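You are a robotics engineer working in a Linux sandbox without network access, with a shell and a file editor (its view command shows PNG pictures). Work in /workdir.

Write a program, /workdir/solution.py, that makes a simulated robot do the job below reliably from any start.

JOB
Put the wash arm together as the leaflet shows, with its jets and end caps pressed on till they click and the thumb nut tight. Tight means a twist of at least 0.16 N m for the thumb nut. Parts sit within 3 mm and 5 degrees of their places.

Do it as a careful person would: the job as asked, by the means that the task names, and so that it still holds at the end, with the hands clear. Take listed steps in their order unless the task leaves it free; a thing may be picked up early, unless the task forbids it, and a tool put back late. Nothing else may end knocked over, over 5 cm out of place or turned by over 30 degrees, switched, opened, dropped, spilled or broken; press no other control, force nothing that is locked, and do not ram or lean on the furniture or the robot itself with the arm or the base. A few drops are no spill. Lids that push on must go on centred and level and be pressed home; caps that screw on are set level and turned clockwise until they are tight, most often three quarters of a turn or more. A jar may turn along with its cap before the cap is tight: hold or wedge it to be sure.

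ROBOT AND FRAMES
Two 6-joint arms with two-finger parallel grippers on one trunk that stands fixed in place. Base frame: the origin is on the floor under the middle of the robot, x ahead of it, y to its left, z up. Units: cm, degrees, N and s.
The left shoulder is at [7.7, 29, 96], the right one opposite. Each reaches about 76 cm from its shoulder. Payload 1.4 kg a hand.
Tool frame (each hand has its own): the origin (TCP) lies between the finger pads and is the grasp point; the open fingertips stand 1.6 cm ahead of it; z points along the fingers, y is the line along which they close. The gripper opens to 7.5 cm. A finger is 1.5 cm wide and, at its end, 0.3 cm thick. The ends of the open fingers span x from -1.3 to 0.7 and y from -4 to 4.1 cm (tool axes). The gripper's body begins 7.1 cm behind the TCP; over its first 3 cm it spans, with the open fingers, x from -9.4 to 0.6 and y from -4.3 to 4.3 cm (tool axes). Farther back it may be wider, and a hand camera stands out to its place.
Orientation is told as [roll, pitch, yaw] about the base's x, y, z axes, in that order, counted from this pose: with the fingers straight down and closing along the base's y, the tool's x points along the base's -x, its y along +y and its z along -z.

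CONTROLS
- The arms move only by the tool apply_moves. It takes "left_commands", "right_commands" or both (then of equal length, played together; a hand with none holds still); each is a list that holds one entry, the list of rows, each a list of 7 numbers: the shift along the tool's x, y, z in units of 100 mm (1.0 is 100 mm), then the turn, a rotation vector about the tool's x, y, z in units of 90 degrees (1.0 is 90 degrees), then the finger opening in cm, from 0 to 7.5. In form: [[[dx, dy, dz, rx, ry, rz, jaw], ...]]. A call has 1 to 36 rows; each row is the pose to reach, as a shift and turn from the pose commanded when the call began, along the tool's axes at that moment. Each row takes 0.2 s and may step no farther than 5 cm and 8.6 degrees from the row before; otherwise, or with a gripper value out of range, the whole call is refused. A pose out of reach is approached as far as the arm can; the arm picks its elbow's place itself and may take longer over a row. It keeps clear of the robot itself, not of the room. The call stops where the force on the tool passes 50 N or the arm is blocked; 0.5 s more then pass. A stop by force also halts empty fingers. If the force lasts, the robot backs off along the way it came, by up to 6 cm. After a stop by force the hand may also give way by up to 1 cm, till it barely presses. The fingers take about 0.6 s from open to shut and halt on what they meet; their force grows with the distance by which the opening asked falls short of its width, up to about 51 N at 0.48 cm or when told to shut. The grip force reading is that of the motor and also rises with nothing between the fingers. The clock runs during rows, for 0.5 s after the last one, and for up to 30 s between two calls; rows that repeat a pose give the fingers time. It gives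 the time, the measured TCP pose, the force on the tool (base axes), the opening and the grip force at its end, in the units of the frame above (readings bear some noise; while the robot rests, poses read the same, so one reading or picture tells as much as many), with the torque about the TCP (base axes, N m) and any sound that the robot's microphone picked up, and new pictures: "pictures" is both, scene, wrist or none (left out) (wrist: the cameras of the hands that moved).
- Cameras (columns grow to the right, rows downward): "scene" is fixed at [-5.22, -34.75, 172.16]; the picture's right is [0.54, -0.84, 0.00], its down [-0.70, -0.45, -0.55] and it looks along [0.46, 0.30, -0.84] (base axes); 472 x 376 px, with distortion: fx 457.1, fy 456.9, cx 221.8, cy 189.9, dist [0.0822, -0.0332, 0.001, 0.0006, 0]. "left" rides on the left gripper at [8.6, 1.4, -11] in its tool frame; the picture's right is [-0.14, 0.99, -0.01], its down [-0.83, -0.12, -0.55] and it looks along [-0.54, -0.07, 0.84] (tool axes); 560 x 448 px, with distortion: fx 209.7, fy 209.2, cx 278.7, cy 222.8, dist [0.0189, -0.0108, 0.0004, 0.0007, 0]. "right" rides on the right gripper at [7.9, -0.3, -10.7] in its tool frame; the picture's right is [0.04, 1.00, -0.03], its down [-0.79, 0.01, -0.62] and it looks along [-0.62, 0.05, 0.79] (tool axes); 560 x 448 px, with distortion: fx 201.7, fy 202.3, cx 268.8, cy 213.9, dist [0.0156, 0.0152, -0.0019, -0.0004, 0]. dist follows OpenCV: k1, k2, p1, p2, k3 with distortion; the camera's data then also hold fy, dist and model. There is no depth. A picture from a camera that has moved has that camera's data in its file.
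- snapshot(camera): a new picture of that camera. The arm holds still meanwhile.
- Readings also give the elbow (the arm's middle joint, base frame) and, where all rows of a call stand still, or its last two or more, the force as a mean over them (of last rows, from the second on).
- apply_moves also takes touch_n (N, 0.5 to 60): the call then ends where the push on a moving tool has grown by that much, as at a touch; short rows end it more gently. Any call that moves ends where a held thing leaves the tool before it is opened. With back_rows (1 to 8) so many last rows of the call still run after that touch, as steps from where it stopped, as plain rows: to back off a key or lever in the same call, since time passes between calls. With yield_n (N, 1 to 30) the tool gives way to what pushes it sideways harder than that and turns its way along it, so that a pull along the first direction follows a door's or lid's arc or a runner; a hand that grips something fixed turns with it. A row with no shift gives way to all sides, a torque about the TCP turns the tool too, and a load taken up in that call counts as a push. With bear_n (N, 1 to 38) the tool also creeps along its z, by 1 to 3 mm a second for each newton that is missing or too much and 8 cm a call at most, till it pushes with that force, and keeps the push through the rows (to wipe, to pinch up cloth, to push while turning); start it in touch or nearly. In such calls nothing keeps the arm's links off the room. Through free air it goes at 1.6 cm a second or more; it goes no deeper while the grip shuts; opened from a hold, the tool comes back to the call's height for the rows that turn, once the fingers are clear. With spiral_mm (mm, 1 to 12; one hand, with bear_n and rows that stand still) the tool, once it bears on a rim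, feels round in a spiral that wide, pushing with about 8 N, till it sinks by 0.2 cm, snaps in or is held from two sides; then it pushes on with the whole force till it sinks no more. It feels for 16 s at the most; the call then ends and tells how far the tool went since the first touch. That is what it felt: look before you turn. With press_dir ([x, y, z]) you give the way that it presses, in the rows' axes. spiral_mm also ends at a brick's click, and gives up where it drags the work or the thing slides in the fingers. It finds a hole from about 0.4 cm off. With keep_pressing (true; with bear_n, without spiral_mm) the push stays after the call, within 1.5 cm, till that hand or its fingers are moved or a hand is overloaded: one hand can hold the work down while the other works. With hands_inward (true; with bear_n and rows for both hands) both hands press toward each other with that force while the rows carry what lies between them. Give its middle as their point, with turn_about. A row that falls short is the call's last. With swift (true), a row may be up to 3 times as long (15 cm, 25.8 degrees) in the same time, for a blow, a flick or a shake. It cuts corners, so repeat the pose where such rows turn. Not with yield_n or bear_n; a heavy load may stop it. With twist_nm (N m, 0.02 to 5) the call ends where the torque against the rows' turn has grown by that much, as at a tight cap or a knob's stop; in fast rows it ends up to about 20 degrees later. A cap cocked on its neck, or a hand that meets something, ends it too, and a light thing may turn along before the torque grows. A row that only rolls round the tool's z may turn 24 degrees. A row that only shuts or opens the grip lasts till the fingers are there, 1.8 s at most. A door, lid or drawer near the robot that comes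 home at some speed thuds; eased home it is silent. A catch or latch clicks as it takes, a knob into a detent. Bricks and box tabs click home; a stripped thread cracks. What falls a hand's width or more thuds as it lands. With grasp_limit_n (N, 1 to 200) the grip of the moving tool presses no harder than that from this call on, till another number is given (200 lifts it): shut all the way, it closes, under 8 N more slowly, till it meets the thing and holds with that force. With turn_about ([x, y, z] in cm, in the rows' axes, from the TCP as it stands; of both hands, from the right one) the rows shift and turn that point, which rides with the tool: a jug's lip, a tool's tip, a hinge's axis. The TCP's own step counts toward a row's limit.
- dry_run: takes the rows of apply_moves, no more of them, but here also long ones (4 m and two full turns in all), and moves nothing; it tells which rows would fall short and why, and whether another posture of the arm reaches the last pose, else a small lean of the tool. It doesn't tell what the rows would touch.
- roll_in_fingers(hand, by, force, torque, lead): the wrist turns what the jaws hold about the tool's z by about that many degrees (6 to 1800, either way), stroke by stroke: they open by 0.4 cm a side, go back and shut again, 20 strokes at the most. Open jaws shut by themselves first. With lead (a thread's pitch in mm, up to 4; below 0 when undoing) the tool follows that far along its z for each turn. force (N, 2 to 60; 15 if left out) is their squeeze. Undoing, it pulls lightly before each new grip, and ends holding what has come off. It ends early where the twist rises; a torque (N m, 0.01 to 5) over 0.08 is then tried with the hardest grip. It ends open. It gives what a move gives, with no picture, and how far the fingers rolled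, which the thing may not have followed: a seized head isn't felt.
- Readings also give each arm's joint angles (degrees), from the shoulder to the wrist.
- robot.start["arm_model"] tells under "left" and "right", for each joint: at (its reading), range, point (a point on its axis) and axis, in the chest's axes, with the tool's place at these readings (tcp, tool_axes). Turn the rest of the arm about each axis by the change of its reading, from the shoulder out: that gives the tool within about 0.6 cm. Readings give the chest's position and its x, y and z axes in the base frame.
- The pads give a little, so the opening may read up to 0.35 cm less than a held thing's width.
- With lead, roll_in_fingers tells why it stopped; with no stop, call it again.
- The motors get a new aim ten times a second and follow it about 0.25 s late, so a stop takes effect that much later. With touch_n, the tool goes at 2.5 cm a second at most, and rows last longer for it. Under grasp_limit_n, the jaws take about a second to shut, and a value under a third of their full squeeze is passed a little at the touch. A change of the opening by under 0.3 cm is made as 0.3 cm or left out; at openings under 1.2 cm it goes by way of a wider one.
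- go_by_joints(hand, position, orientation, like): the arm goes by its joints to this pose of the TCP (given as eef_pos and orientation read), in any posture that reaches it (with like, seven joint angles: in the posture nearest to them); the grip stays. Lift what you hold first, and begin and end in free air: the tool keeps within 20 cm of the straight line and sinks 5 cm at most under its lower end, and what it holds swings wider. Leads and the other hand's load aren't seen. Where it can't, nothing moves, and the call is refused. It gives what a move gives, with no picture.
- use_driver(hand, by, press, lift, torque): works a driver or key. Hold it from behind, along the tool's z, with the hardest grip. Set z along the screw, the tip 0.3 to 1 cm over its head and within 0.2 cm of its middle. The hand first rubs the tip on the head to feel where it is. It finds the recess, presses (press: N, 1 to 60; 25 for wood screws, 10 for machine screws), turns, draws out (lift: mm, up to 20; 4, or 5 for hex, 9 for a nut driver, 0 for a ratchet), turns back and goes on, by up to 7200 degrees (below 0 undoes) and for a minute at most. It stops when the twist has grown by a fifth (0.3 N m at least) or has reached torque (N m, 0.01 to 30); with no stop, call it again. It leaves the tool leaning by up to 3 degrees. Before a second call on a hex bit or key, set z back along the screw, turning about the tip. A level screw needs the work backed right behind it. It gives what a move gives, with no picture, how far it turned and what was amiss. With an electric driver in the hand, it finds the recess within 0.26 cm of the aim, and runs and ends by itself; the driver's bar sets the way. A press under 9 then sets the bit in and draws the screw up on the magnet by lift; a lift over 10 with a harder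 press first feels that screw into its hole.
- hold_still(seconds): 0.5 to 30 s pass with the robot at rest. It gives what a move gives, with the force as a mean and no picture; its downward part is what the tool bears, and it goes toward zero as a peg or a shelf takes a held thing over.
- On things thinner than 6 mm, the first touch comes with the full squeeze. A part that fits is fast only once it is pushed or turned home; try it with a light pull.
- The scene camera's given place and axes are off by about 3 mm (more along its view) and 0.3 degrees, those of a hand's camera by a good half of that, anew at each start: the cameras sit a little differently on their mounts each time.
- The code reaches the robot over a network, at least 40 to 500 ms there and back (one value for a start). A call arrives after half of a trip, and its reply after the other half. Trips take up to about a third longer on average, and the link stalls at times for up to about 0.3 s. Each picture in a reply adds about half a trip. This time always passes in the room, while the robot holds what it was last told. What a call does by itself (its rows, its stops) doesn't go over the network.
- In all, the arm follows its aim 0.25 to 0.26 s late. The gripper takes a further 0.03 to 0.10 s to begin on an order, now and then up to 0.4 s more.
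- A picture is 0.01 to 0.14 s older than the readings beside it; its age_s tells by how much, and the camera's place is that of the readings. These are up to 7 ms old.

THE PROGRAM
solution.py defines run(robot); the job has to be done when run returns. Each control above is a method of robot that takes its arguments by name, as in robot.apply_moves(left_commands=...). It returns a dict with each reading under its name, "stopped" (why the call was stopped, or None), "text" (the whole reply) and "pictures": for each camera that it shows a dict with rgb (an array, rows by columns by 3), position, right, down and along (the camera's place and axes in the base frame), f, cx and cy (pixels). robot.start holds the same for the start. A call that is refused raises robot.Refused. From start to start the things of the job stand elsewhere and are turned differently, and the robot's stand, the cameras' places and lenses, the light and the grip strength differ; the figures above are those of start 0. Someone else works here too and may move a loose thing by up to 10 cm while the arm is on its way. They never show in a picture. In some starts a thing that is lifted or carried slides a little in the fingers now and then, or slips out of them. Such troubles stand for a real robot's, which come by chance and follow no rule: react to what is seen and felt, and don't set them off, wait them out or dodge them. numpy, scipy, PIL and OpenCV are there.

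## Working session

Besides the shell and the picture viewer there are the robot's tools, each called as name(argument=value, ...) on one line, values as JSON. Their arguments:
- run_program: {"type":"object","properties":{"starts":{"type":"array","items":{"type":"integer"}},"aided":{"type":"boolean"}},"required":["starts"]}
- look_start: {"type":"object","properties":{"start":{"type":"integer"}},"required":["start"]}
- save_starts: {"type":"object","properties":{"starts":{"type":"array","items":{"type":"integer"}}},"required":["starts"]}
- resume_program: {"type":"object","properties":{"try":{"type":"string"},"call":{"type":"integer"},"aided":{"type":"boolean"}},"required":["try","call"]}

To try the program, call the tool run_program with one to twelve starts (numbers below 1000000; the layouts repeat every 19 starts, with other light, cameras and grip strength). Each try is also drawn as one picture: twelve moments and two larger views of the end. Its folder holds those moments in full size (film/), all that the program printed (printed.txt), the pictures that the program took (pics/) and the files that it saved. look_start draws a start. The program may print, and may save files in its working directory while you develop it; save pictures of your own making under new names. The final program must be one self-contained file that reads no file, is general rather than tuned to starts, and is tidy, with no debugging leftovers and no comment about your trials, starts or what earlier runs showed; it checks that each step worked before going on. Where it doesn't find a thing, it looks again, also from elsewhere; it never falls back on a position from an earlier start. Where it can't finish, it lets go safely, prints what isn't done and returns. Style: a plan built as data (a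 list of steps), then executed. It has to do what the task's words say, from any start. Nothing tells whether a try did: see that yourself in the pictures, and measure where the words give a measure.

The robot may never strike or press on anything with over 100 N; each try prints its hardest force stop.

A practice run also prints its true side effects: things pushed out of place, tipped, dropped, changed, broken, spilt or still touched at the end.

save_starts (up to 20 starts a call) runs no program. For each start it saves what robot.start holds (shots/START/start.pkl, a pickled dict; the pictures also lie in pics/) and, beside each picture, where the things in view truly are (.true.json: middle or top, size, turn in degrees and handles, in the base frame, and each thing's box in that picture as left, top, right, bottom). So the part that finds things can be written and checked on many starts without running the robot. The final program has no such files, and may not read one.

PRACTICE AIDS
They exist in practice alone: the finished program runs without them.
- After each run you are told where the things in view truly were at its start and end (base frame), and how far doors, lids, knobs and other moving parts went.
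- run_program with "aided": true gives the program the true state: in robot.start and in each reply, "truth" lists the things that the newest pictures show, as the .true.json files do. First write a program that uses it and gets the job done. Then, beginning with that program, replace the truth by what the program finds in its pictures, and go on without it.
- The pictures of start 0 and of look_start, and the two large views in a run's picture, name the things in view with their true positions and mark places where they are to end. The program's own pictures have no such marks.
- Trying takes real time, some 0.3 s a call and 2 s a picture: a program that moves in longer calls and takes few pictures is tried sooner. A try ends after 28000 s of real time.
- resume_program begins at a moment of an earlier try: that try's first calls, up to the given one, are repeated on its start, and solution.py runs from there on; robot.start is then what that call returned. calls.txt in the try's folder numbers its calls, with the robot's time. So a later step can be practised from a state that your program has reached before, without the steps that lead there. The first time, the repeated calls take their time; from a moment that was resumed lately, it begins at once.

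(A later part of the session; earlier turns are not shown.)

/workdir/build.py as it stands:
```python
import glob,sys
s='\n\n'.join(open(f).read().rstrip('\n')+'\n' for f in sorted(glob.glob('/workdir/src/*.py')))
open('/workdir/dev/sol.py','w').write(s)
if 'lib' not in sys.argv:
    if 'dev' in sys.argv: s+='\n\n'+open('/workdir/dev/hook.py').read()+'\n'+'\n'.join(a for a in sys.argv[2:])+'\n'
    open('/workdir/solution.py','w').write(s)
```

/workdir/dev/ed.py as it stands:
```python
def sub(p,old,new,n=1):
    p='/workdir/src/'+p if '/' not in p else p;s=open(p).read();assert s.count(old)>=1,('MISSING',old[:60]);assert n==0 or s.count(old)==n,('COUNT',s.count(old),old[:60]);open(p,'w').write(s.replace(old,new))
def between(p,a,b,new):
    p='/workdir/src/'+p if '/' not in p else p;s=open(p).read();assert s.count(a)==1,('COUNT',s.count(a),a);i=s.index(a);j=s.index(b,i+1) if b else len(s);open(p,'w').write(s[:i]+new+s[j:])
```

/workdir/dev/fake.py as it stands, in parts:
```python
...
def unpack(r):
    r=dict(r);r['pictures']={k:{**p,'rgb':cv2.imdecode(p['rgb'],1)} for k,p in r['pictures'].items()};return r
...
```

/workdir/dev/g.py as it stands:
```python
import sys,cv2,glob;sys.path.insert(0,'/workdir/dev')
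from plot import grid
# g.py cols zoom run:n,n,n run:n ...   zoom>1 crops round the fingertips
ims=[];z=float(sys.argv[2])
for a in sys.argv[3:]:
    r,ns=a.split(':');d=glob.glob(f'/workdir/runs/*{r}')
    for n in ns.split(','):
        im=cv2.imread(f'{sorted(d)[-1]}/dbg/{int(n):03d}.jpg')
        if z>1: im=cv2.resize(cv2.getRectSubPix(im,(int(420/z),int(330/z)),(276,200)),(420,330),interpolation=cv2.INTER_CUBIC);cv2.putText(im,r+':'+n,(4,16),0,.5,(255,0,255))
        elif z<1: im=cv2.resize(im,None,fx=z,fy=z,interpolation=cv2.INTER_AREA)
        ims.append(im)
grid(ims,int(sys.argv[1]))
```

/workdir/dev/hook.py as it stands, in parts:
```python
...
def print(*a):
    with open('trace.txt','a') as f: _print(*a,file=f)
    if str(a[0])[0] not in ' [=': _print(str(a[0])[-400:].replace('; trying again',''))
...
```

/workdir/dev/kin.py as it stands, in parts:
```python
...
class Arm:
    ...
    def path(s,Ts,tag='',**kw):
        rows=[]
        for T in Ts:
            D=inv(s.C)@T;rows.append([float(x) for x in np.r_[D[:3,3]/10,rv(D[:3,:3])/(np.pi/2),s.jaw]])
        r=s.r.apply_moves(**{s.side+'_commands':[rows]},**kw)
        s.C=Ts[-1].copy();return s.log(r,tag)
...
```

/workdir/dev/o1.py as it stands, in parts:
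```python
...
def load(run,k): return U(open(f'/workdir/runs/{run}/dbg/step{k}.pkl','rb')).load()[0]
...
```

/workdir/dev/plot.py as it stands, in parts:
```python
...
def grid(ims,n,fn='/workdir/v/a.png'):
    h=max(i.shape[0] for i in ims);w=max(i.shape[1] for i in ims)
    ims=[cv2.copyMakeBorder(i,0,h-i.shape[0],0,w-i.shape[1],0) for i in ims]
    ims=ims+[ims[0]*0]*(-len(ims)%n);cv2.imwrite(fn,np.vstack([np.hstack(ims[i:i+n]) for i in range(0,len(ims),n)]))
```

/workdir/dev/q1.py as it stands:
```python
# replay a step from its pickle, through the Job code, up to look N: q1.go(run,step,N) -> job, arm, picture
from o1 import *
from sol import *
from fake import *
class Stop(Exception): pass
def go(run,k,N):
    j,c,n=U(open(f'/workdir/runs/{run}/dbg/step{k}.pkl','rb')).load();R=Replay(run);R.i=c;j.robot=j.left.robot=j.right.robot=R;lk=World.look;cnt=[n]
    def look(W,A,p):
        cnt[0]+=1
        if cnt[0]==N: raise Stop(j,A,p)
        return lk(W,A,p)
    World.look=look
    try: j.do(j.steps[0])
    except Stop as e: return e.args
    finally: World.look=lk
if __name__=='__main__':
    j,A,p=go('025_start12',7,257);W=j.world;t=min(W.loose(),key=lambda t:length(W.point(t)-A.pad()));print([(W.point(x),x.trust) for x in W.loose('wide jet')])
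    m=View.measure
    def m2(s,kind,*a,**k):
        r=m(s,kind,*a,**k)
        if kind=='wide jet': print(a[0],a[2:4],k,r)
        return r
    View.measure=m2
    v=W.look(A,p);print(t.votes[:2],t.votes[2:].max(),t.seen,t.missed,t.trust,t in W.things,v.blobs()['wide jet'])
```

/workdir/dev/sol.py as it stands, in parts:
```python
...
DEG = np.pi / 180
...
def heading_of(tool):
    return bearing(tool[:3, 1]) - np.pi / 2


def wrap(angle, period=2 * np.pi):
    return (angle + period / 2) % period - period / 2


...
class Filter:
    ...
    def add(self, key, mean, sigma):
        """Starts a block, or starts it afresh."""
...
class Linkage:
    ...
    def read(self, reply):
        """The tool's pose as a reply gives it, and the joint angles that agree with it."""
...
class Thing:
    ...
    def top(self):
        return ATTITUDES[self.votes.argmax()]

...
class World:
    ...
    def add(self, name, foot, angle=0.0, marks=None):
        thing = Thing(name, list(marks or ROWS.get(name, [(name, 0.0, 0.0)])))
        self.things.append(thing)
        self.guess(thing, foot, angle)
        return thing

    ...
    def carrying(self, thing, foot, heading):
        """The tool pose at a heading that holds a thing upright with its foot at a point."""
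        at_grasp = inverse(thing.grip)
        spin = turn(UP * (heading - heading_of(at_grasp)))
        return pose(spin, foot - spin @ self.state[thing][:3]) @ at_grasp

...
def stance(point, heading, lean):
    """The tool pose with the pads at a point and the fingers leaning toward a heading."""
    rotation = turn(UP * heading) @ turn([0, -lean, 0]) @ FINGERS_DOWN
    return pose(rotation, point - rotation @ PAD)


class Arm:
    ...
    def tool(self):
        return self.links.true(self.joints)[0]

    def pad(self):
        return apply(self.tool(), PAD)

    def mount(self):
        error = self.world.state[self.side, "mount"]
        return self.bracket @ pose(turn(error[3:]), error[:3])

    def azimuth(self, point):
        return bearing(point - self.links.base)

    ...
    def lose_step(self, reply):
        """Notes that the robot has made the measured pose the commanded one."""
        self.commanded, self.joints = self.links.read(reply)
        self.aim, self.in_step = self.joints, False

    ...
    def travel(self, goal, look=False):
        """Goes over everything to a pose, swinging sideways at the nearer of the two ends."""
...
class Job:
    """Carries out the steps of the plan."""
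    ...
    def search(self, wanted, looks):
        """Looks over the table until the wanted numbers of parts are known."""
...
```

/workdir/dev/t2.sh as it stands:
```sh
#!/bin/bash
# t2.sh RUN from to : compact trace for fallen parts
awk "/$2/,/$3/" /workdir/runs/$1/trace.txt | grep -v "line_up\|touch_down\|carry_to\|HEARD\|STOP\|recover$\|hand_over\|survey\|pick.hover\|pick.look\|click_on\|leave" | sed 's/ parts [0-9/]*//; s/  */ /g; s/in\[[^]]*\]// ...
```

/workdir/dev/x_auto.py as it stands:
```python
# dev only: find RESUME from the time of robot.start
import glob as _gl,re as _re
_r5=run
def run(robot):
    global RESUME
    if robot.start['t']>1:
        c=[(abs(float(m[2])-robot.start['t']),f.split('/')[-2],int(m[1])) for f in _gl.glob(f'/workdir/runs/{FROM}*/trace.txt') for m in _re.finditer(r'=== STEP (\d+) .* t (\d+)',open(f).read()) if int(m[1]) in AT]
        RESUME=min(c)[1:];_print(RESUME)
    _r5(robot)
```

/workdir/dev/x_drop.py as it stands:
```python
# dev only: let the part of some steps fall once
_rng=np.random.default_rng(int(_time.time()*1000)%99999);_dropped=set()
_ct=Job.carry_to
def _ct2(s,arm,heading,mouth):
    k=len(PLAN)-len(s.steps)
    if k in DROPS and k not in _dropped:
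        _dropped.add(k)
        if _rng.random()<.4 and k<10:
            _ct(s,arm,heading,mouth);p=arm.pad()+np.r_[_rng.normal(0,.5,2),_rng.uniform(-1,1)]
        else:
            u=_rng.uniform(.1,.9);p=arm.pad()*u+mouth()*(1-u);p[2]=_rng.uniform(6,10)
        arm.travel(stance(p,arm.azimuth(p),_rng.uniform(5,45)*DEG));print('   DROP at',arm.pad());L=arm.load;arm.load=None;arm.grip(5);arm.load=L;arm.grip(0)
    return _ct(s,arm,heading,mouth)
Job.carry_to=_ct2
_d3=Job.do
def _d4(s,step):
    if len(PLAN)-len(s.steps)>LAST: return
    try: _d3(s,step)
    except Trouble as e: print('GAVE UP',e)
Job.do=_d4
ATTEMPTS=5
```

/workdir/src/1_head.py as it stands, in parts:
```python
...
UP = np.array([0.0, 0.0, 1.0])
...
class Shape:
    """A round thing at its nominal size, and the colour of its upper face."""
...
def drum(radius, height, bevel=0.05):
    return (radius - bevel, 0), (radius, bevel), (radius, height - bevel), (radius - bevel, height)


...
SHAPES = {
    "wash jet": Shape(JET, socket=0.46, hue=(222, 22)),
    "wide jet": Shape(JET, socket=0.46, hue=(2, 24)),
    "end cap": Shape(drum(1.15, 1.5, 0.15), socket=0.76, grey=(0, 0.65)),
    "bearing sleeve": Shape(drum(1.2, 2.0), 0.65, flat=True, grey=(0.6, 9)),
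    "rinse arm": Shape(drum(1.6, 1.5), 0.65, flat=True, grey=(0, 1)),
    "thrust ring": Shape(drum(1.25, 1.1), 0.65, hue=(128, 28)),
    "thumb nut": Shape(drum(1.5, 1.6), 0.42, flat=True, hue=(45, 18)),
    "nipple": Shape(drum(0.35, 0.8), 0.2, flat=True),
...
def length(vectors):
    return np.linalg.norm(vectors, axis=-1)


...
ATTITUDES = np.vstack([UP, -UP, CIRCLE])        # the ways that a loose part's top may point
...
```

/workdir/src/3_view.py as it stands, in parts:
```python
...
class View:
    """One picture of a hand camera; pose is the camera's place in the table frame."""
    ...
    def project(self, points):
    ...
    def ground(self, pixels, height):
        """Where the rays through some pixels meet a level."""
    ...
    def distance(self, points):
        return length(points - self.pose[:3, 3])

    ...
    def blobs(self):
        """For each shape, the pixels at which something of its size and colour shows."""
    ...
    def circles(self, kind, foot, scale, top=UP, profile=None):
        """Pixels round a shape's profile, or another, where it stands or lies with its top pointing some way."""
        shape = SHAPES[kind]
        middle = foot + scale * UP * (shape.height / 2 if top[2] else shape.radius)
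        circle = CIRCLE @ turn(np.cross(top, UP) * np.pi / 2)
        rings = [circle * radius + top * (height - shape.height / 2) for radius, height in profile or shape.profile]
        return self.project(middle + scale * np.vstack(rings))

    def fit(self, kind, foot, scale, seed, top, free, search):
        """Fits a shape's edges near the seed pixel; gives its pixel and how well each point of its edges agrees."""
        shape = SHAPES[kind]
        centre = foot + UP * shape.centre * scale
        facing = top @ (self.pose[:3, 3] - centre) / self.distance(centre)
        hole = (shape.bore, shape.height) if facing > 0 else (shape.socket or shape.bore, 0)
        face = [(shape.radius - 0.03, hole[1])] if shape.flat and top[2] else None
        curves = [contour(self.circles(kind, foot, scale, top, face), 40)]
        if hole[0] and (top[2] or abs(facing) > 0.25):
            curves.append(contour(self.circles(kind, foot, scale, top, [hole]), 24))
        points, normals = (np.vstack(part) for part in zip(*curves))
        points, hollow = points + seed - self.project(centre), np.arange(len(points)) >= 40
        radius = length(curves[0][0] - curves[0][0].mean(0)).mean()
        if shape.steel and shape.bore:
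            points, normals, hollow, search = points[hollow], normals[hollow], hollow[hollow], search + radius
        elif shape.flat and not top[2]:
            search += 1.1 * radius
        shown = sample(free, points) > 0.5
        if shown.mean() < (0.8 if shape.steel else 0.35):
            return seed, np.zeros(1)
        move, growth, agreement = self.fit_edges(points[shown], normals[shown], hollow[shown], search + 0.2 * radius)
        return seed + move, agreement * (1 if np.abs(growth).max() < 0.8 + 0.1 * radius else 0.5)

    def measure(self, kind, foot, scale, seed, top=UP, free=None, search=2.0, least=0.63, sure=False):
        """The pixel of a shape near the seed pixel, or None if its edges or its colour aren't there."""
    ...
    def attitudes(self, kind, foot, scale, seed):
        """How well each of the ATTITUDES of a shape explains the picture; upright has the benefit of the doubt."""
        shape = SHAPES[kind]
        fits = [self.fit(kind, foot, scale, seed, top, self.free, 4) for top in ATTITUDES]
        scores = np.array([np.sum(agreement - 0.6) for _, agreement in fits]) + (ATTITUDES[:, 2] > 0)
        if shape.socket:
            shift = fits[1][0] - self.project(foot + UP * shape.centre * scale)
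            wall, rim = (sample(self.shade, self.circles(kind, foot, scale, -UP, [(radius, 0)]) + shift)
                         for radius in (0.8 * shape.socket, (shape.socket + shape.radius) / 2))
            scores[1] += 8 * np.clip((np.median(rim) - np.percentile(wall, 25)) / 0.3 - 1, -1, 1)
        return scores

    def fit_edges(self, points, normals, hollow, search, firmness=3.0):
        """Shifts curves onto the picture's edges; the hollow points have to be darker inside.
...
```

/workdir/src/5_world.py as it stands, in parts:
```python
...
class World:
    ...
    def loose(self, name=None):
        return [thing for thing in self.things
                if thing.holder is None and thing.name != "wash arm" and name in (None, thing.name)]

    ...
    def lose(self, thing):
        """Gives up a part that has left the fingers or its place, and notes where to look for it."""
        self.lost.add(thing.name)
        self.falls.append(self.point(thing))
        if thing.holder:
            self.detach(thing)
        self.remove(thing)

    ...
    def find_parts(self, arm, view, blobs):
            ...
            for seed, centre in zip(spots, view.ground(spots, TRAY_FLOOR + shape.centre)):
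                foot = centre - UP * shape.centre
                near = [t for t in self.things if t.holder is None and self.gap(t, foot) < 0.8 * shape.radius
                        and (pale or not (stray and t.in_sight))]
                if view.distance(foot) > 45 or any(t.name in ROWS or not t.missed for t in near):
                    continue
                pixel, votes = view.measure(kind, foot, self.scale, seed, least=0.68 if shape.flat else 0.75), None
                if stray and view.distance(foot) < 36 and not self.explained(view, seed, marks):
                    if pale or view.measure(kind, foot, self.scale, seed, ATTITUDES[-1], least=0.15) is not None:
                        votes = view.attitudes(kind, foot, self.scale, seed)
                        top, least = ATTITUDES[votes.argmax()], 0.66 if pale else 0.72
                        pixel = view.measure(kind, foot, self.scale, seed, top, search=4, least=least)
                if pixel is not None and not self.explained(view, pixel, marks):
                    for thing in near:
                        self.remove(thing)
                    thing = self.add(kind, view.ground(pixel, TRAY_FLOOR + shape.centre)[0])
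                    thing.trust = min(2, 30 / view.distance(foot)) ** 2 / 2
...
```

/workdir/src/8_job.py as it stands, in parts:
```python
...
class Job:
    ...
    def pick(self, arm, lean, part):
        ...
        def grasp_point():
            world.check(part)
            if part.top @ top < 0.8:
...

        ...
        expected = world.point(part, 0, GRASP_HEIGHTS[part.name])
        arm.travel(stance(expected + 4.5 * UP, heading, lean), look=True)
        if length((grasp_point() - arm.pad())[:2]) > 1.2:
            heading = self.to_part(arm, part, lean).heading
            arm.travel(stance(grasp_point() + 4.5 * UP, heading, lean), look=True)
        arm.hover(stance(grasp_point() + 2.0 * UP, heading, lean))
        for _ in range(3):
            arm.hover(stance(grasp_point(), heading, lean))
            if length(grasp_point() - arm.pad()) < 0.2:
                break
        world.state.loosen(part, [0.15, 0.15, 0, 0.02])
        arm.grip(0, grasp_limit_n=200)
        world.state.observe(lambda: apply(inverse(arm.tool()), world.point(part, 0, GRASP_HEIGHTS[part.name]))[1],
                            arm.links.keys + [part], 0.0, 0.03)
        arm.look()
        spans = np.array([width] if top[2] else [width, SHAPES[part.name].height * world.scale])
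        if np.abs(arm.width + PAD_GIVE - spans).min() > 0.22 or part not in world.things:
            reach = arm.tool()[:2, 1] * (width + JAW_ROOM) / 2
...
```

View /workdir/v/a.png

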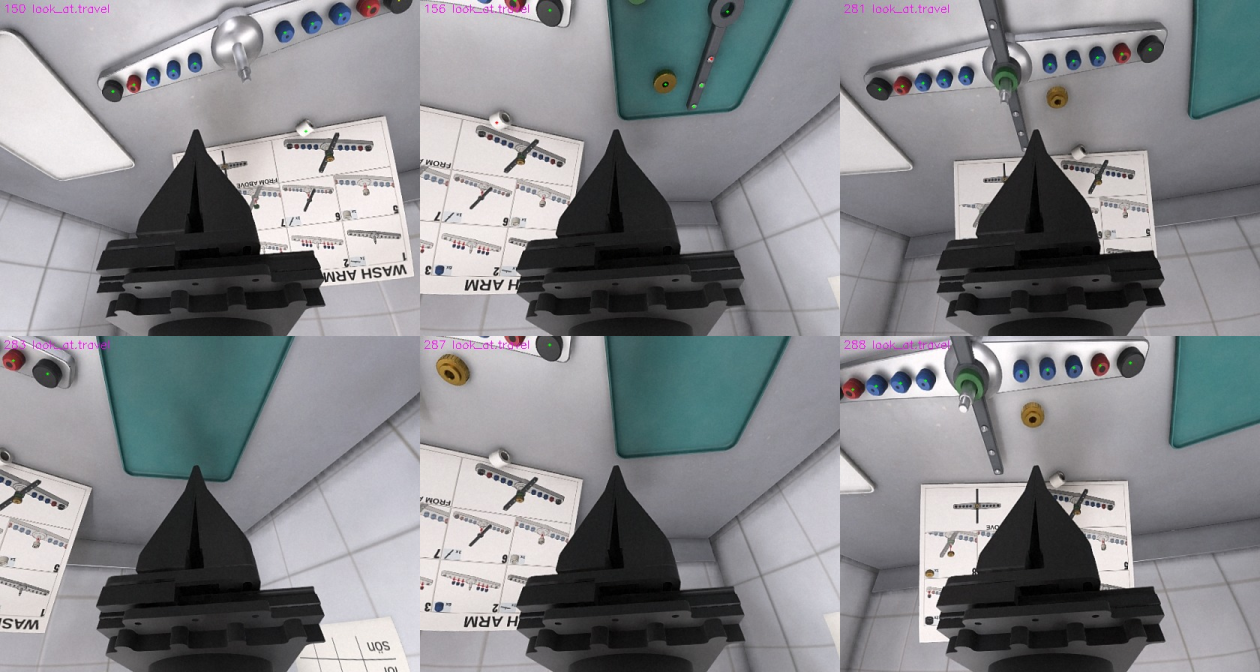

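```bash
cd /workdir; python3 - <<'E'
import sys;sys.path.insert(0,'dev')
from ed import *
sub('1_head.py','''    "thumb nut": Shape(drum(1.5, 1.6), 0.42''','''    "thumb nut": Shape(((1.0, 0), (1.0, 0.6), (1.5, 0.6), (1.5, 1.55), (1.45, 1.6)), 0.42''')
sub('3_view.py','''        face = [(shape.radius - 0.03, hole[1])] if shape.flat and top[2] else None
''','''        face = [(shape.radius - 0.03, shape.height)] if shape.flat and top[2] > 0 else None
''')
sub('3_view.py','''            scores[1] += 8 * np.clip((np.median(rim) - np.percentile(wall, 25)) / 0.3 - 1, -1, 1)
''','''            scores[1] += 8 * np.clip((np.median(rim) - np.percentile(wall, 25)) / 0.3 - 1, -1, 1)
        elif shape.profile[0][0] == shape.profile[-1][0]:
            scores[1] = scores[0] - 1
''')
E
python3 build.py lib; cd dev; cat > q6.py <<'E'
import sys,re
from q1 import *
from plot import grid
# nut views: label, scores
ims=[];kind='thumb nut';sh=SHAPES[kind]
def show(run,k,calls,draw):
    st,L=pickle.load(open(f'/workdir/runs/{run}/log.pkl','rb'));j=load(run,k);c0=int(re.search(r'call (\d+)',open(f'/workdir/runs/{run}/trace.txt').read())[1])
    for c in calls:
        r=unpack(L[c-1-c0][2]);side,=r['pictures'];A=getattr(j,side);A.joints=A.links.read(r)[1];p=r['pictures'][side];v=View(p,A.mount(),r[side+'_width']);v.pose=A.tool()@A.mount();s=j.world.scale
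        t=[t for t in r['truth'] if t['name']==kind][0];e=v.project(np.r_[t['centre'][:2],1.8]);b=v.blobs()[kind];b=b[length(b-e).argmin()]
        foot=v.ground(b,1.8)[0]-UP*1.6*s;vo=v.attitudes(kind,foot,s,b);top=ATTITUDES[vo.argmax()];px,ag=v.fit(kind,foot,s,b,top,v.free,4)
        print(run,c,t['tilt'],'d%.0f'%v.distance(foot),vo[:2],vo[2:].max().round(1),ag.mean().round(2),v.measure(kind,foot,s,b,top,search=4,least=.72) is not None,v.measure(kind,foot,s,b,ATTITUDES[-1],least=.15) is not None)
        im=cv2.resize(cv2.getRectSubPix(p['rgb'][...,::-1].copy(),(71,71),tuple(np.round(b))),None,fx=4,fy=4,interpolation=cv2.INTER_CUBIC)
        for q in (v.circles(kind,foot,s,top)+px-v.project(foot+UP*1.6*s))[::2]: cv2.circle(im,tuple(np.int32((q-np.round(b)+35.5)*4)),0,(255,0,0),2)
        if draw: ims.append(im)
show('029_start42',14,[524,530,531,532],1)
for s in (42,44,45,46,47,48,49,50,51,52):
    run=f'027_start{s}';T=open(f'/workdir/runs/{run}/trace.txt').read().split('STEP 14')[1];show(run,14,[int(c) for c in re.findall(r' c(\d+) . pick',T)[:2]],0)
grid(ims,4)
E
timeout 550 python3 q6.py 2>&1 | tail -30
```

```text
Traceback (most recent call last):
  File "/workdir/dev/q6.py", line 16, in <module>
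    show('029_start42',14,[524,530,531,532],1)
    ~~~~^^^^^^^^^^^^^^^^^^^^^^^^^^^^^^^^^^^^^^
  File "/workdir/dev/q6.py", line 7, in show
    st,L=pickle.load(open(f'/workdir/runs/{run}/log.pkl','rb'));j=load(run,k);c0=int(re.search(r'call (\d+)',open(f'/workdir/runs/{run}/trace.txt').read())[1])
                                                                  ~~~~^^^^^^^
TypeError: load() takes from 0 to 1 positional arguments but 2 were given
```

View /workdir/v/a.png

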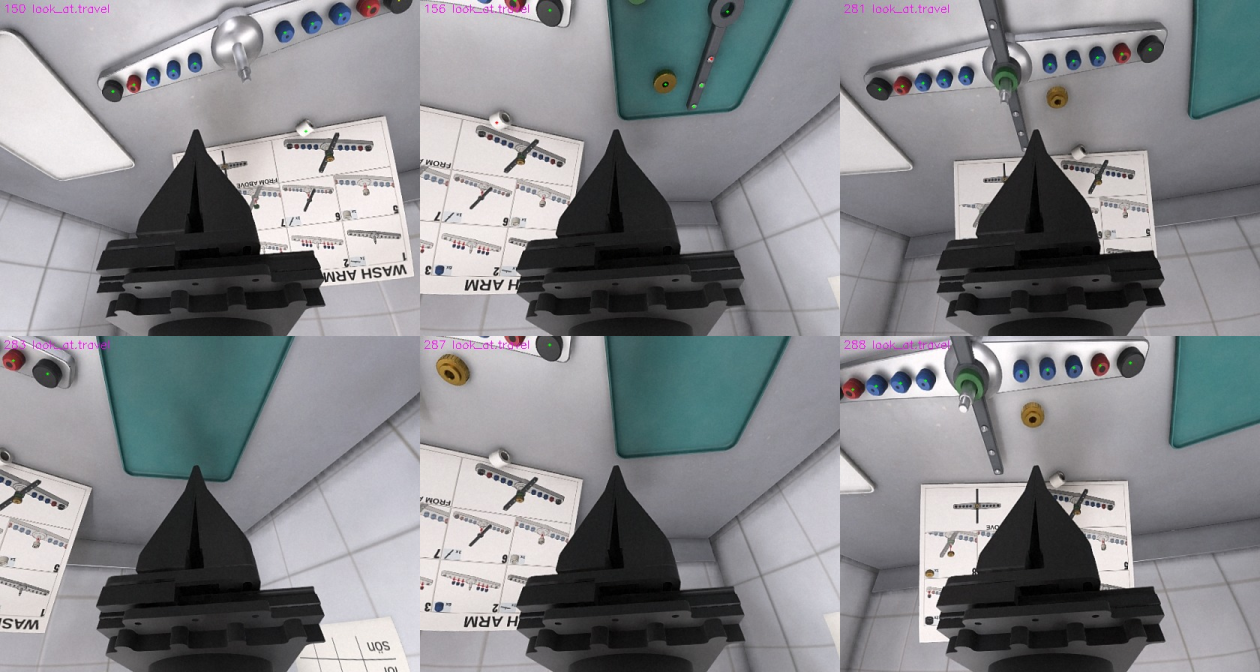

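```bash
cd /workdir/dev; sed -i 's/^from plot import grid/from plot import grid\nfrom o1 import load/' q6.py; timeout 550 python3 q6.py 2>&1 | tail -30
```

```text
029_start42 524 180 d32 [-7.06 16.6 ] 1.6 0.86 True False
029_start42 530 180 d33 [ 3.95 16.56] 4.0 0.86 True True
029_start42 531 180 d30 [-4.13 14.  ] 5.2 0.82 True True
029_start42 532 180 d38 [-4.33 18.54] 5.7 0.89 True False
027_start42 397 0 d19 [18.18  5.08] 3.0 0.87 True False
027_start42 398 0 d16 [19.09  3.28] 5.0 0.88 True False
027_start44 349 0 d19 [21.21  0.1 ] -0.0 0.92 True True
027_start44 350 0 d17 [18.97  2.69] 0.7 0.88 True False
027_start45 360 0 d20 [21.47 -1.56] -1.4 0.92 True False
027_start45 361 0 d17 [20.36 -6.67] 0.8 0.9 True False
027_start46 444 0 d19 [12.5  -1.73] 3.2 0.78 True False
027_start46 445 0 d16 [13.75 -1.55] 1.5 0.8 True False
027_start47 449 0 d19 [18.74 -0.04] 2.4 0.88 True False
027_start47 450 0 d17 [18.81 -0.53] 1.8 0.88 True False
027_start48 487 0 d20 [20.22 -2.08] 0.1 0.9 True False
027_start48 488 0 d17 [19.61  1.15] 1.4 0.89 True False
027_start49 473 0 d19 [19.54 -4.35] 1.4 0.89 True False
027_start49 474 0 d16 [18.54 -4.39] -0.0 0.87 True False
027_start50 483 0 d20 [19.7  -0.39] 1.5 0.89 True True
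027_start50 484 0 d18 [18.98 -1.79] 0.7 0.88 True False
027_start51 384 0 d19 [18.6  -1.09] 1.7 0.88 True False
027_start51 385 0 d17 [19.51  2.  ] 6.4 0.89 True False
027_start52 347 0 d19 [19.93 -3.2 ] 1.2 0.9 True False
027_start52 348 0 d16 [19.51 -0.78] 3.7 0.89 True False
```

```bash
cd /workdir; python3 - <<'E'
import sys;sys.path.insert(0,'dev')
from ed import *
sub('5_world.py','if pale or view.measure(','if shape.flat or view.measure(')
E
wc -l runs/029_start42/calls.txt; sed -n '522,525p' runs/029_start42/calls.txt | cut -c1-150
cat > dev/x_mid.py <<'E'
# dev only: resume in the middle of a step, after its part fell at FALL
_i6=Job.__init__
def _i7(s,robot):
    _i6(s,robot)
    for a in s.arms: a.lose_step(robot.start);a.width=a.jaw=min(robot.start[a.side+'_width'],7.5)
    s.working=set(s.arms)
    for t in s.world.loose(s.steps[0].part): s.world.lose(t)
    s.world.falls=[np.array(FALL,float)]
Job.__init__=_i7
E
python3 build.py dev "DROPS=[];LAST=14;RESUME=('029_start42',14);FALL=[47,25,0]" "$(cat dev/x_drop.py)" "$(cat dev/x_mid.py)"
```

```text
631 runs/029_start42/calls.txt
522 1336.8 s apply_moves
523 1339.3 s apply_moves
524 1341.2 s apply_moves
525 1344.8 s apply_moves
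```

resume_program(try="029_start42", call=523, aided=true)

```text
start 42: the program ran to its end; ended at 1641 s after 117 calls; force stops 0; side effects: none; picture: runs/030_start42/film.png
truly, at the start (base frame, cm): wash arm middle [48.5, 20.9, 77.7], turned -99.0 degrees; bearing sleeve middle [44.4, -5.2, 74.7], turned 133.0 degrees; rinse arm middle [46.8, 54.9, 74.6], turned -80.0 degrees; thrust ring middle [46.7, 45.2, 74.2], turned 151.0 degrees; wash jet middle [38.9, -8.0, 74.5], turned 158.0 degrees; wash jet middle [36.3, -18.6, 74.5], turned -89.0 degrees; wash jet middle [42.7, -14.4, 74.5], turned -135.0 degrees; wash jet middle [49.6, -9.2, 74.5], turned -12.0 degrees; wash jet middle [46.5, -12.6, 74.5], turned -12.0 degrees; wash jet middle [48.5, -16.9, 74.5], turned -120.0 degrees; wide jet middle [37.8, -13.0, 74.5], turned 3.0 degrees; wide jet middle [52.8, -17.3, 74.5], turned 169.0 degrees; end cap middle [39.1, 44.4, 74.4], turned 32.0 degrees; end cap middle [55.8, -13.2, 74.4], turned -11.0 degrees; thumb nut middle [56.0, 51.4, 74.4], turned 27.0 degrees; jet tray middle [45.9, -12.7, 73.8], turned -102.0 degrees
truly, at the end (base frame, cm): wash arm middle [46.4, 21.0, 77.7], turned -98.0 degrees; bearing sleeve middle [66.3, 27.4, 74.4], turned -146.0 degrees; rinse arm middle [46.3, 20.9, 76.9], turned -99.0 degrees; thrust ring middle [46.4, 20.9, 78.0], turned 12.0 degrees; wash jet middle [47.1, 25.9, 76.0], turned -159.0 degrees; wash jet middle [47.5, 28.6, 76.0], turned -36.0 degrees; wash jet middle [47.9, 31.3, 76.0], turned -99.0 degrees; wash jet middle [45.7, 16.0, 76.0], turned 45.0 degrees; wash jet middle [44.9, 10.6, 76.0], turned 46.0 degrees; wash jet middle [45.3, 13.3, 76.0], turned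 -56.0 degrees; wide jet middle [48.3, 34.0, 76.0], turned 47.0 degrees; wide jet middle [44.5, 7.9, 76.0], turned -162.0 degrees; end cap middle [48.7, 37.1, 75.9], turned 3.0 degrees; end cap middle [44.0, 4.8, 75.9], turned -32.0 degrees; thumb nut middle [46.4, 21.0, 82.4], turned -107.0 degrees; jet tray middle [45.9, -12.7, 73.8], turned -102.0 degrees
thumb nut: the thumb nut isn't where it was
thumb nut: the thumb nut isn't where it was
thumb nut: the thumb nut isn't where it was
END calls 627 pics 347 t 1641 real 361 cpu 40
```

```bash
cd /workdir; dev/t2.sh 030_start42 "STEP 14" "END" 220 | sed 's/rinse 0\/0 z[0-9.]* a[0-9.]*//; s/T\[66.3,27.4,74.4\] 90//; s/T\[4[56].[0-9],2[01].[0-9],78.0\] 180//' | cut -c1-120 | head -50
```

```text
=== STEP 14 thumb nut@0.0 call 510 t 0 scale 1.03
[510 0s] start_on thumb nut@0.0
 #276 l look_at [44.4 25.0 17.3]  10/0    T[53.5,25.7,74.0] 180
 #277 l close [53.3 25.5 7.2]  2/0 off[0.3 -0.3 5.7 ] 1/0 v1,16,2@105    T[53.5,25.7,74.0] 180
[517 1349s] stand_up thumb nut[53. 25.8 0.3]
 #278 l close [53.3 25.5 7.3]  3/0 off[0.3 -0.2 5.8] 1/0 v2,18,4@105    T[53.5,25.7,74.0] 180
 #279 l close [53.4 25.8 7.7]  5/0 off[0.2 0.0 6.4] 1/0 v4,23,-1@105    T[53.5,25.7,74.0] 180
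 #280 l close [53.5 25.5 7.4]  5/0 off[0.3 -0.2 6.1] 1/0 v-4,25,1@82    T[53.5,25.7,74.0] 180
[520 1356s] pick L 41 thumb nut[53.2 25.8 0. ]
 #281 l pick [53.5 25.7 6.5]  2/0 off[0.3 -0.0 5.3] 1/0 v-0,33,3@82    T[53.5,25.7,74.0] 180
 #285 l lay_down [35.0 15.0 9.5]  6/0 load 0/0    tilt 153    T[35.0,15.1,82.5] 153
 #286 l put_down.hover [33.2 14.8 1.7]  5/0 load 0/0    tilt 105    T[33.4,15.2,74.9] 105
 #287 l put_down.rise [32.8 15.2 5.7]  5/0 off[-0.7 0.4 4.4] 1/0 v-10,-6,5@98    T[33.7,14.8,74.8] 90
 #288 l close [33.8 14.7 6.6]  6/0 off[0.2 -0.0 5.4] 1/0 v-13,-5,25@98    T[33.7,14.8,74.8] 90
 #289 l close [33.9 14.6 6.7]  3/0 off[0.3 -0.1 5.5] 1/0 v-10,-4,39@98    T[33.7,14.8,74.8] 90
 #290 l close [33.7 14.5 6.6 ]  7/0 off[0.1 -0.3 5.4] 1/0 v-13,-8,35@98    T[33.7,14.8,74.8] 90
[537 1404s] pick L 41 thumb nut[33.6 14.8 -0.1]
 #291 l pick [33.6 14.8 5.7]  0/0 off[0. 0.0 4.6] 1/0 v-18,-16,47@98    T[33.7,14.8,74.8] 90
thumb nut: the thumb nut isn't where it was
[540 1418s] recover thumb nut@0.0
 #294 l recover.rise [33.3 15.0 4.7]  2/2    T[33.7,14.8,74.8] 90
[544 1426s] start_on thumb nut@0.0
 #295 l look_at [30.9 16.5 16.8]  8/0    T[33.7,14.8,74.8] 90
[545 1429s] stand_up thumb nut[33.4 14.9 0.3]
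 #296 l close [33.5 14.8 6.9]  6/0 off[0.2 -0.0 5.4] 1/0 v-7,-2,28@98    T[33.7,14.8,74.8] 90
 #297 l close [33.3 15.1 6.7]  3/0 off[-0.2 0.3 5.4] 1/0 v-8,-3,41@98    T[33.7,14.8,74.8] 90
 #298 l close [33.4 14.8 6.4]  7/0 off[-0.1 0.0 5.2] 1/0 v-11,-10,34@98    T[33.7,14.8,74.8] 90
[548 1438s] pick L 41 thumb nut[33.6 14.8 -0. ]
 #299 l pick [33.5 14.6 6.1 ]  2/3 off[-0.0 -0.1 4.8] 1/0 v-12,-10,46@98    T[33.7,14.8,74.8] 90
thumb nut: the thumb nut isn't where it was
[551 1451s] recover thumb nut@0.0
 #302 l recover.rise [33.3 15. 4.8]  1/3    T[33.7,14.8,74.8] 90
[555 1459s] start_on thumb nut@0.0
 #303 l look_at [30.7 16.5 16.8 ]  8/0    T[33.7,14.8,74.8] 90
[556 1463s] stand_up thumb nut[33.3 14.9 0.3]
 #304 l close [33.5 14.9 7.1]  6/0 off[0.2 0.0 5.5] 1/0 v-9,-5,25@98    T[33.7,14.8,74.8] 90
 #305 l close [33.3 15.1 6.7 ]  3/0 off[-0.1 0.3 5.4] 1/0 v-8,-6,39@98    T[33.7,14.8,74.8] 90
 #306 l close [33.6 14.6 6.7]  7/0 off[0.2 -0.1 5.4] 1/0 v-12,-11,35@98    T[33.7,14.8,74.8] 90
[559 1472s] pick L 14 thumb nut[33.5 14.8 -0. ]
 #307 l pick [33.6 14.6 6.2]  4/1 off[0.2 -0.1 4.9] 1/0 v-17,-16,33@98    T[33.7,14.8,74.8] 90
thumb nut: the thumb nut isn't where it was
[562 1483s] recover thumb nut@0.0
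 #310 l recover.rise [32.8 15.0 4.6]  3/0    T[33.7,14.8,74.8] 90
[566 1491s] forget
 #311 l look_at [36.1 18.2 15.7]  10/0    T[33.7,14.8,74.8] 90
 #312 l look_at [45.8 21.1 17.8]  9/0    T[33.7,14.8,74.8] 90
 #313 l look_at [31.7 46.8 16.7]  4/0    T[33.7,14.8,74.8] 90
 #314 l look_at [43.1 51.3 17.1]  2/0    T[33.7,14.8,74.8] 90
 #315 l look_at [36.3 35.2 16.8]  8/0    T[33.7,14.8,74.8] 90
 #316 r look_at [35.4 7.7 17.3 ]  5/0    T[33.7,14.8,74.8] 90
```

```bash
cd /workdir; grep "#29[23] \|#30[0189] " runs/030_start42/trace.txt | sed 's/  */ /g' | cut -c1-130; dev/t2.sh 030_start42 "#319" "END" 220 | sed 's/rinse 0\/0 z[0-9.]* a[0-9.]*//; s/T\[66.3,27.4,74.4\] 90//; s/T\[4[56].[0-9],2[01].[0-9],78.0\] 180//' | cut -c1-120 | grep -v "close\|look_at" | head -14; python3 dev/g.py 3 1.5 030_start42:292,293,309
```

```text
 #292 c539 l pick.hover pad[33.47 14.87 3.09] w4.53 wash 0/0 parts 1/0 off[-0.15 0.01 1.92] 1/0 v-22,-19,37@98 rinse 0/0 z4.38 a87
 #293 c540 l pick.hover pad[33.55 14.86 1.12] w4.53 wash 0/0 parts 0/1 off[-0.07 -0. -0.04] 0/1 v-22,-19,37@98 rinse 0/0 z4.38 a87
 #300 c550 l pick.hover pad[33.55 14.89 3.29] w4.56 wash 0/0 parts 1/0 off[-0.01 0.06 2.05] 1/0 v-20,-14,40@98 rinse 0/0 z4.38 a87
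 #301 c551 l pick.hover pad[33.7 14.86 1.27] w4.56 wash 0/0 parts 0/1 off[0.14 0.03 0.02] 0/1 v-20,-14,40@98 rinse 0/0 z4.38 a87.9
 #308 c561 l pick.hover pad[33.4 14.82 3.13] w4.50 wash 5/0 parts 1/0 off[-0.07 0.04 1.88] 1/0 v-17,-20,36@98 rinse 0/0 z4.38 a87.
 #309 c562 l pick.hover pad[33.3 14.79 1.15] w4.50 wash 3/0 parts 0/1 off[-0.18 -0. -0.11] 0/1 v-17,-20,36@98 rinse 0/0 z4.38 a87.
[579 1528s] start_on thumb nut@0.0
[579 1528s] stand_up thumb nut[33.5 14.9 0.3]
[582 1536s] pick L 41 thumb nut[33.6 14.8 0.1]
 #325 l pick [33.5 14.6 6.0]  2/3 off[-0.0 -0.1 4.7] 1/0 v-18,-4,55@98    T[33.7,14.8,74.8] 90
 #329 l lay_down [35.0 15.3 9.4]  4/2 load 0/0    tilt 64    T[35.4,15.2,82.9] 64
 #330 l put_down.hover [33.2 14.6 1.6]  5/0 load 0/0    tilt 15    T[33.5,14.3,74.8] 15
 #331 l put_down.rise [32.9 14.9 5.0]  5/0 off[-0.1 0.5 3.8 ] 1/0 v20,15,-1@90   
[599 1587s] pick L 18 thumb nut[33.1 14.4 0. ]
 #335 l pick [33.3 14.3 6.1]  6/0 off[0.1 -0.0 4.8] 1/0 v74,18,-2@22   
[613 1616s] gauge L 
 #343 l gauge.look [46.5 21.6 10.2]  10/0 load 1/0    tilt 1   
END calls 627 pics 347 t 1641 real 361 cpu 40
```

View /workdir/v/a.png

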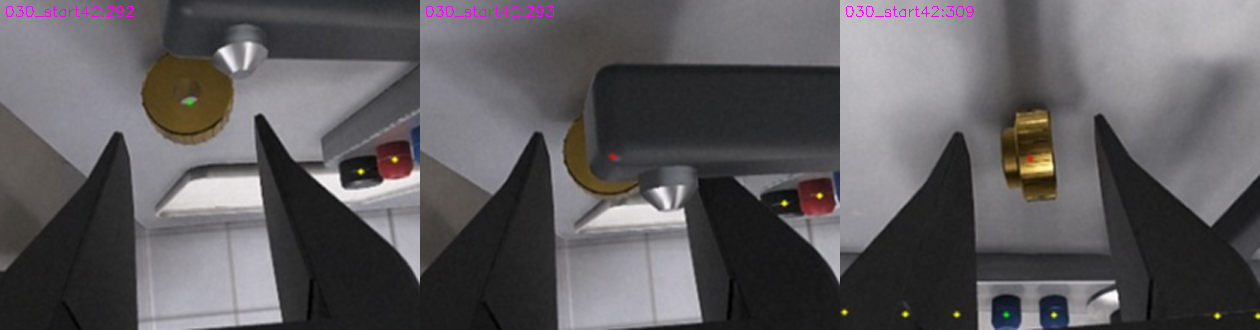

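```bash
cd /workdir; python3 - <<'E'
import sys;sys.path.insert(0,'dev')
from ed import *
sub('8_job.py','''            if length(grasp_point() - arm.pad()) < 0.2:
''','''            hidden = part in world.things and not part.seen
            if hidden or length(grasp_point() - arm.pad()) < 0.2:
''')
E
cat > dev/x_nopress.py <<'E'
_p8=Job.press
def _p9(s,arm,force):
    if force>28: _p8(s,arm,force);print('   pressed',force,arm.snapped,arm.reply[arm.side+'_force'])
Job.press=_p9
E
grep "STEP 5" runs/027_start51/trace.txt; python3 build.py dev "DROPS=[];LAST=9;FROM='027';AT=[5]" "$(cat dev/x_drop.py)" "$(cat dev/x_auto.py)" "$(cat dev/x_nopress.py)"
```

```text
=== STEP 5 wash jet@-10.0 call 156 t 415 scale 0.987
```

resume_program(try="027_start51", call=156, aided=true)

```text
start 51: the program ran to its end; ended at 914 s after 226 calls; force stops 0; side effects: none; picture: runs/031_start51/film.png
truly, at the start (base frame, cm): wash arm middle [54.1, 6.2, 78.7], turned -116.0 degrees; bearing sleeve middle [46.1, 38.6, 75.9], turned 74.0 degrees; rinse arm middle [56.6, 40.6, 75.8], turned 74.0 degrees; thrust ring middle [51.9, -19.5, 75.4], turned 102.0 degrees; wash jet middle [36.0, -16.2, 75.7], turned 150.0 degrees; wash jet middle [35.5, -30.3, 75.7], turned 40.0 degrees; wash jet middle [39.2, -23.5, 75.7], turned -10.0 degrees; wash jet middle [33.9, -21.4, 75.7], turned 66.0 degrees; wash jet middle [46.5, -27.1, 75.7], turned 169.0 degrees; wash jet middle [52.4, -29.4, 75.7], turned -81.0 degrees; wide jet middle [46.6, -18.3, 75.7], turned 51.0 degrees; wide jet middle [46.9, -23.1, 75.7], turned -147.0 degrees; end cap middle [39.6, -18.5, 75.6], turned -136.0 degrees; end cap middle [52.0, 34.2, 75.6], turned -134.0 degrees; thumb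 nut middle [58.7, 31.8, 75.7], turned -97.0 degrees; jet tray middle [44.2, -21.9, 75.1], turned -88.0 degrees
truly, at the end (base frame, cm): wash arm middle [52.2, 5.4, 78.7], turned -115.0 degrees; bearing sleeve middle [46.1, 38.6, 75.9], turned 74.0 degrees; rinse arm middle [56.6, 40.6, 75.8], turned 74.0 degrees; thrust ring middle [51.9, -19.5, 75.4], turned 102.0 degrees; wash jet middle [54.2, 9.7, 77.1], turned -174.0 degrees; wash jet middle [55.3, 12.1, 77.1], turned 90.0 degrees; wash jet middle [50.2, 1.1, 77.1], turned -16.0 degrees; wash jet middle [56.4, 14.4, 77.1], turned 102.0 degrees; wash jet middle [48.1, -3.6, 77.1], turned 152.0 degrees; wash jet middle [49.1, -1.2, 77.1], turned -47.0 degrees; wide jet middle [47.0, -5.9, 77.1], turned 27.0 degrees; wide jet middle [57.5, 16.7, 77.1], turned -105.0 degrees; end cap middle [45.7, -8.6, 77.0], turned -171.0 degrees; end cap middle [58.7, 19.4, 77.0], turned -166.0 degrees; thumb nut middle [58.7, 31.8, 75.7], turned -97.0 degrees; jet tray middle [44.2, -21.9, 75.1], turned -88.0 degrees
('027_start51', 5)
END calls 382 pics 174 t 914 real 700 cpu 50
```

```bash
cd /workdir; grep "STEP\|pressed\|HEARD\|STOP\|press_home\|TILT" runs/031_start51/trace.txt | sed 's/  */ /g' | cut -c1-140 | head -50
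```

```text
=== STEP 5 wash jet@-10.0 call 156 t 0 scale 0.987
 HEARD snap call 172
=== STEP 6 wide jet@12.6 call 176 t 466 scale 0.989
[227 589s] press_home wide jet@12.6 L 36
 HEARD snap call 234
 pressed 36 True [0.3, 0.5, 2.9]
 #119 c239 l press_home.rise pad[57.92 17.07 5.52] w0.00 wash 8/0 parts 2/0
=== STEP 7 wide jet@-12.6 call 239 t 614 scale 0.989
[280 699s] press_home wide jet@-12.6 R 36
 HEARD snap call 287
 pressed 36 True [0.5, -0.4, 15.8]
 #140 c291 r press_home.rise pad[47.03 -6.17 5.05] w0.00 wash 9/0 parts 2/0
=== STEP 8 end cap@15.6 call 291 t 724 scale 0.989
[321 788s] press_home end cap@15.6 L 36
 HEARD snap call 329
 pressed 36 True [-1.6, -0.4, 25.7]
 #157 c333 l press_home.rise pad[59.01 19.26 5.04] w0.00 wash 6/0 parts 1/0
=== STEP 9 end cap@-15.6 call 333 t 814 scale 0.989
[368 883s] press_home end cap@-15.6 R 36
 HEARD snap call 377
 pressed 36 True [-0.2, -1.1, 16.1]
 #174 c381 r press_home.rise pad[45.53 -9.14 4.63] w0.00 wash 8/0 parts 1/0
```

```bash
cd /workdir; python3 - <<'E'
s=open('dev/x_drop.py').read()
s=s.replace("arm.travel(stance(p,arm.azimuth(p),_rng.uniform(5,45)*DEG));","arm.travel(stance(p,arm.azimuth(p),_rng.uniform(5,45)*DEG) if k!=11 else s.world.carrying(arm.load,p*[1,1,0]+UP*_rng.uniform(9,11),heading_of(arm.tool())+(1-u)*wrap(heading()-heading_of(arm.tool()))));")
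s=s.replace("        _dropped.add(k)\n","        _G['nd']=_G.get('nd',0)+1\n        if k!=11 or _G['nd']>2: _dropped.add(k)\n")
open('dev/x_drop.py','w').write(s)
E
grep "STEP 11" runs/027_start{52,44}/trace.txt; python3 build.py dev "DROPS=[11];LAST=11;FROM='027';AT=[11]" "$(cat dev/x_drop.py)" "$(cat dev/x_auto.py)"
```

```text
runs/027_start52/trace.txt:=== STEP 11 rinse arm@0.0 call 296 t 719 scale 0.991
runs/027_start44/trace.txt:=== STEP 11 rinse arm@0.0 call 309 t 724 scale 0.951
```

resume_program(try="027_start52", call=296, aided=true)

```text
start 52: the program ran to its end; ended at 1069 s after 121 calls; force stops 0; side effects: none; picture: runs/032_start52/film.png
truly, at the start (base frame, cm): wash arm middle [50.5, -0.6, 77.6], turned -78.0 degrees; bearing sleeve middle [51.0, 26.9, 74.7], turned 68.0 degrees; rinse arm middle [48.0, 35.3, 74.6], turned 118.0 degrees; thrust ring middle [58.9, -29.3, 74.3], turned -21.0 degrees; wash jet middle [42.4, -29.6, 74.6], turned 10.0 degrees; wash jet middle [40.0, -35.0, 74.6], turned -50.0 degrees; wash jet middle [41.4, -22.2, 74.6], turned 14.0 degrees; wash jet middle [53.6, -26.4, 74.6], turned 6.0 degrees; wash jet middle [52.0, -29.5, 74.6], turned -105.0 degrees; wash jet middle [56.3, -35.7, 74.6], turned 110.0 degrees; wide jet middle [46.7, -30.3, 74.6], turned 105.0 degrees; wide jet middle [50.5, -33.5, 74.6], turned 142.0 degrees; end cap middle [46.5, -24.6, 74.5], turned -47.0 degrees; end cap middle [43.0, 25.9, 74.5], turned -112.0 degrees; thumb nut middle [56.7, 34.0, 74.5], turned -127.0 degrees; rinse arm tray middle [49.0, 32.6, 73.9], turned -70.0 degrees
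truly, at the end (base frame, cm): wash arm middle [50.2, -0.7, 77.6], turned -78.0 degrees; bearing sleeve middle [50.2, -0.7, 76.9], turned 68.0 degrees; rinse arm middle [47.8, 20.3, 74.9], turned 25.0 degrees; thrust ring middle [58.9, -29.3, 74.3], turned -21.0 degrees; wash jet middle [48.2, 8.9, 76.0], turned 96.0 degrees; wash jet middle [52.2, -10.4, 76.0], turned -20.0 degrees; wash jet middle [49.2, 3.9, 76.0], turned 24.0 degrees; wash jet middle [51.1, -5.4, 76.0], turned 15.0 degrees; wash jet middle [51.7, -7.9, 76.0], turned -95.0 degrees; wash jet middle [48.7, 6.4, 76.0], turned 140.0 degrees; wide jet middle [47.7, 11.5, 76.0], turned -164.0 degrees; wide jet middle [52.7, -12.9, 76.0], turned 167.0 degrees; end cap middle [53.3, -15.8, 75.9], turned -48.0 degrees; end cap middle [47.1, 14.4, 75.9], turned -97.0 degrees; thumb nut middle [56.7, 34.0, 74.5], turned -127.0 degrees; rinse arm tray middle [49.0, 32.6, 73.9], turned -70.0 degrees
('027_start52', 11)
rinse arm: the rinse arm slipped out of the fingers
rinse arm: no rinse arm was found within reach
rinse arm: no rinse arm was found within reach
rinse arm: no rinse arm was found within reach
rinse arm: no rinse arm was found within reach
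GAVE UP
END calls 417 pics 232 t 1069 real 325 cpu 36
```

resume_program(try="027_start44", call=309, aided=true)

```text
start 44: the program ran to its end; ended at 1052 s after 120 calls; force stops 0; side effects: none; picture: runs/033_start44/film.png
truly, at the start (base frame, cm): wash arm middle [46.3, 27.8, 78.2], turned -57.0 degrees; bearing sleeve middle [26.4, 52.3, 75.5], turned 5.0 degrees; rinse arm middle [34.5, 63.1, 75.4], turned 92.0 degrees; thrust ring middle [53.1, -4.3, 75.1], turned 77.0 degrees; wash jet middle [53.4, -9.3, 75.3], turned 53.0 degrees; wash jet middle [38.7, -13.2, 75.3], turned -151.0 degrees; wash jet middle [37.1, -8.3, 75.3], turned 97.0 degrees; wash jet middle [43.6, -5.1, 75.3], turned -20.0 degrees; wash jet middle [48.1, -3.7, 75.3], turned 124.0 degrees; wash jet middle [57.5, -10.1, 75.3], turned 5.0 degrees; wide jet middle [49.6, -0.7, 75.3], turned -145.0 degrees; wide jet middle [38.8, -3.3, 75.3], turned 59.0 degrees; end cap middle [42.5, 0.3, 75.3], turned -111.0 degrees; end cap middle [33.1, 52.3, 75.3], turned 50.0 degrees; thumb nut middle [43.1, 51.8, 75.3], turned 114.0 degrees; rinse arm tray middle [35.9, 57.1, 74.7], turned -91.0 degrees
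truly, at the end (base frame, cm): wash arm middle [45.8, 27.9, 78.2], turned -57.0 degrees; bearing sleeve middle [45.9, 27.9, 77.6], turned -61.0 degrees; rinse arm middle [41.8, 40.2, 77.2], turned 106.0 degrees; thrust ring middle [53.1, -4.3, 75.1], turned 77.0 degrees; wash jet middle [49.7, 22.0, 76.7], turned 156.0 degrees; wash jet middle [48.3, 24.1, 76.7], turned -78.0 degrees; wash jet middle [43.3, 31.7, 76.7], turned 165.0 degrees; wash jet middle [42.0, 33.8, 76.7], turned 58.0 degrees; wash jet middle [40.6, 35.8, 76.7], turned -173.0 degrees; wash jet middle [51.0, 19.9, 76.7], turned 104.0 degrees; wide jet middle [52.4, 17.9, 76.7], turned -78.0 degrees; wide jet middle [39.3, 37.9, 76.7], turned 133.0 degrees; end cap middle [54.0, 15.5, 76.6], turned -88.0 degrees; end cap middle [37.7, 40.3, 76.6], turned 44.0 degrees; thumb nut middle [43.1, 51.8, 75.3], turned 114.0 degrees; rinse arm tray middle [35.9, 57.1, 74.7], turned -91.0 degrees
('027_start44', 11)
rinse arm: the rinse arm slipped out of the fingers
rinse arm: no rinse arm was found within reach
rinse arm: no rinse arm was found within reach
rinse arm: no rinse arm was found within reach
rinse arm: no rinse arm was found within reach
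GAVE UP
END calls 429 pics 243 t 1052 real 328 cpu 36
```

```bash
cd /workdir; for r in 032_start52 033_start44; do dev/t2.sh $r "STEP 11" "END" 120 | grep -A4 "slipped" | grep -v "recover\|slide_on\|start_on"; done
```

```text
rinse arm: the rinse arm slipped out of the fingers
 #144 l look_at [44.9 19.6 16.0]  10/0 T[47.8,20.3,74.9] 90
rinse arm: the rinse arm slipped out of the fingers
 #156 l look_at [38.7 39.9 17.0]  10/0 T[41.8,40.2,77.2] 39
```

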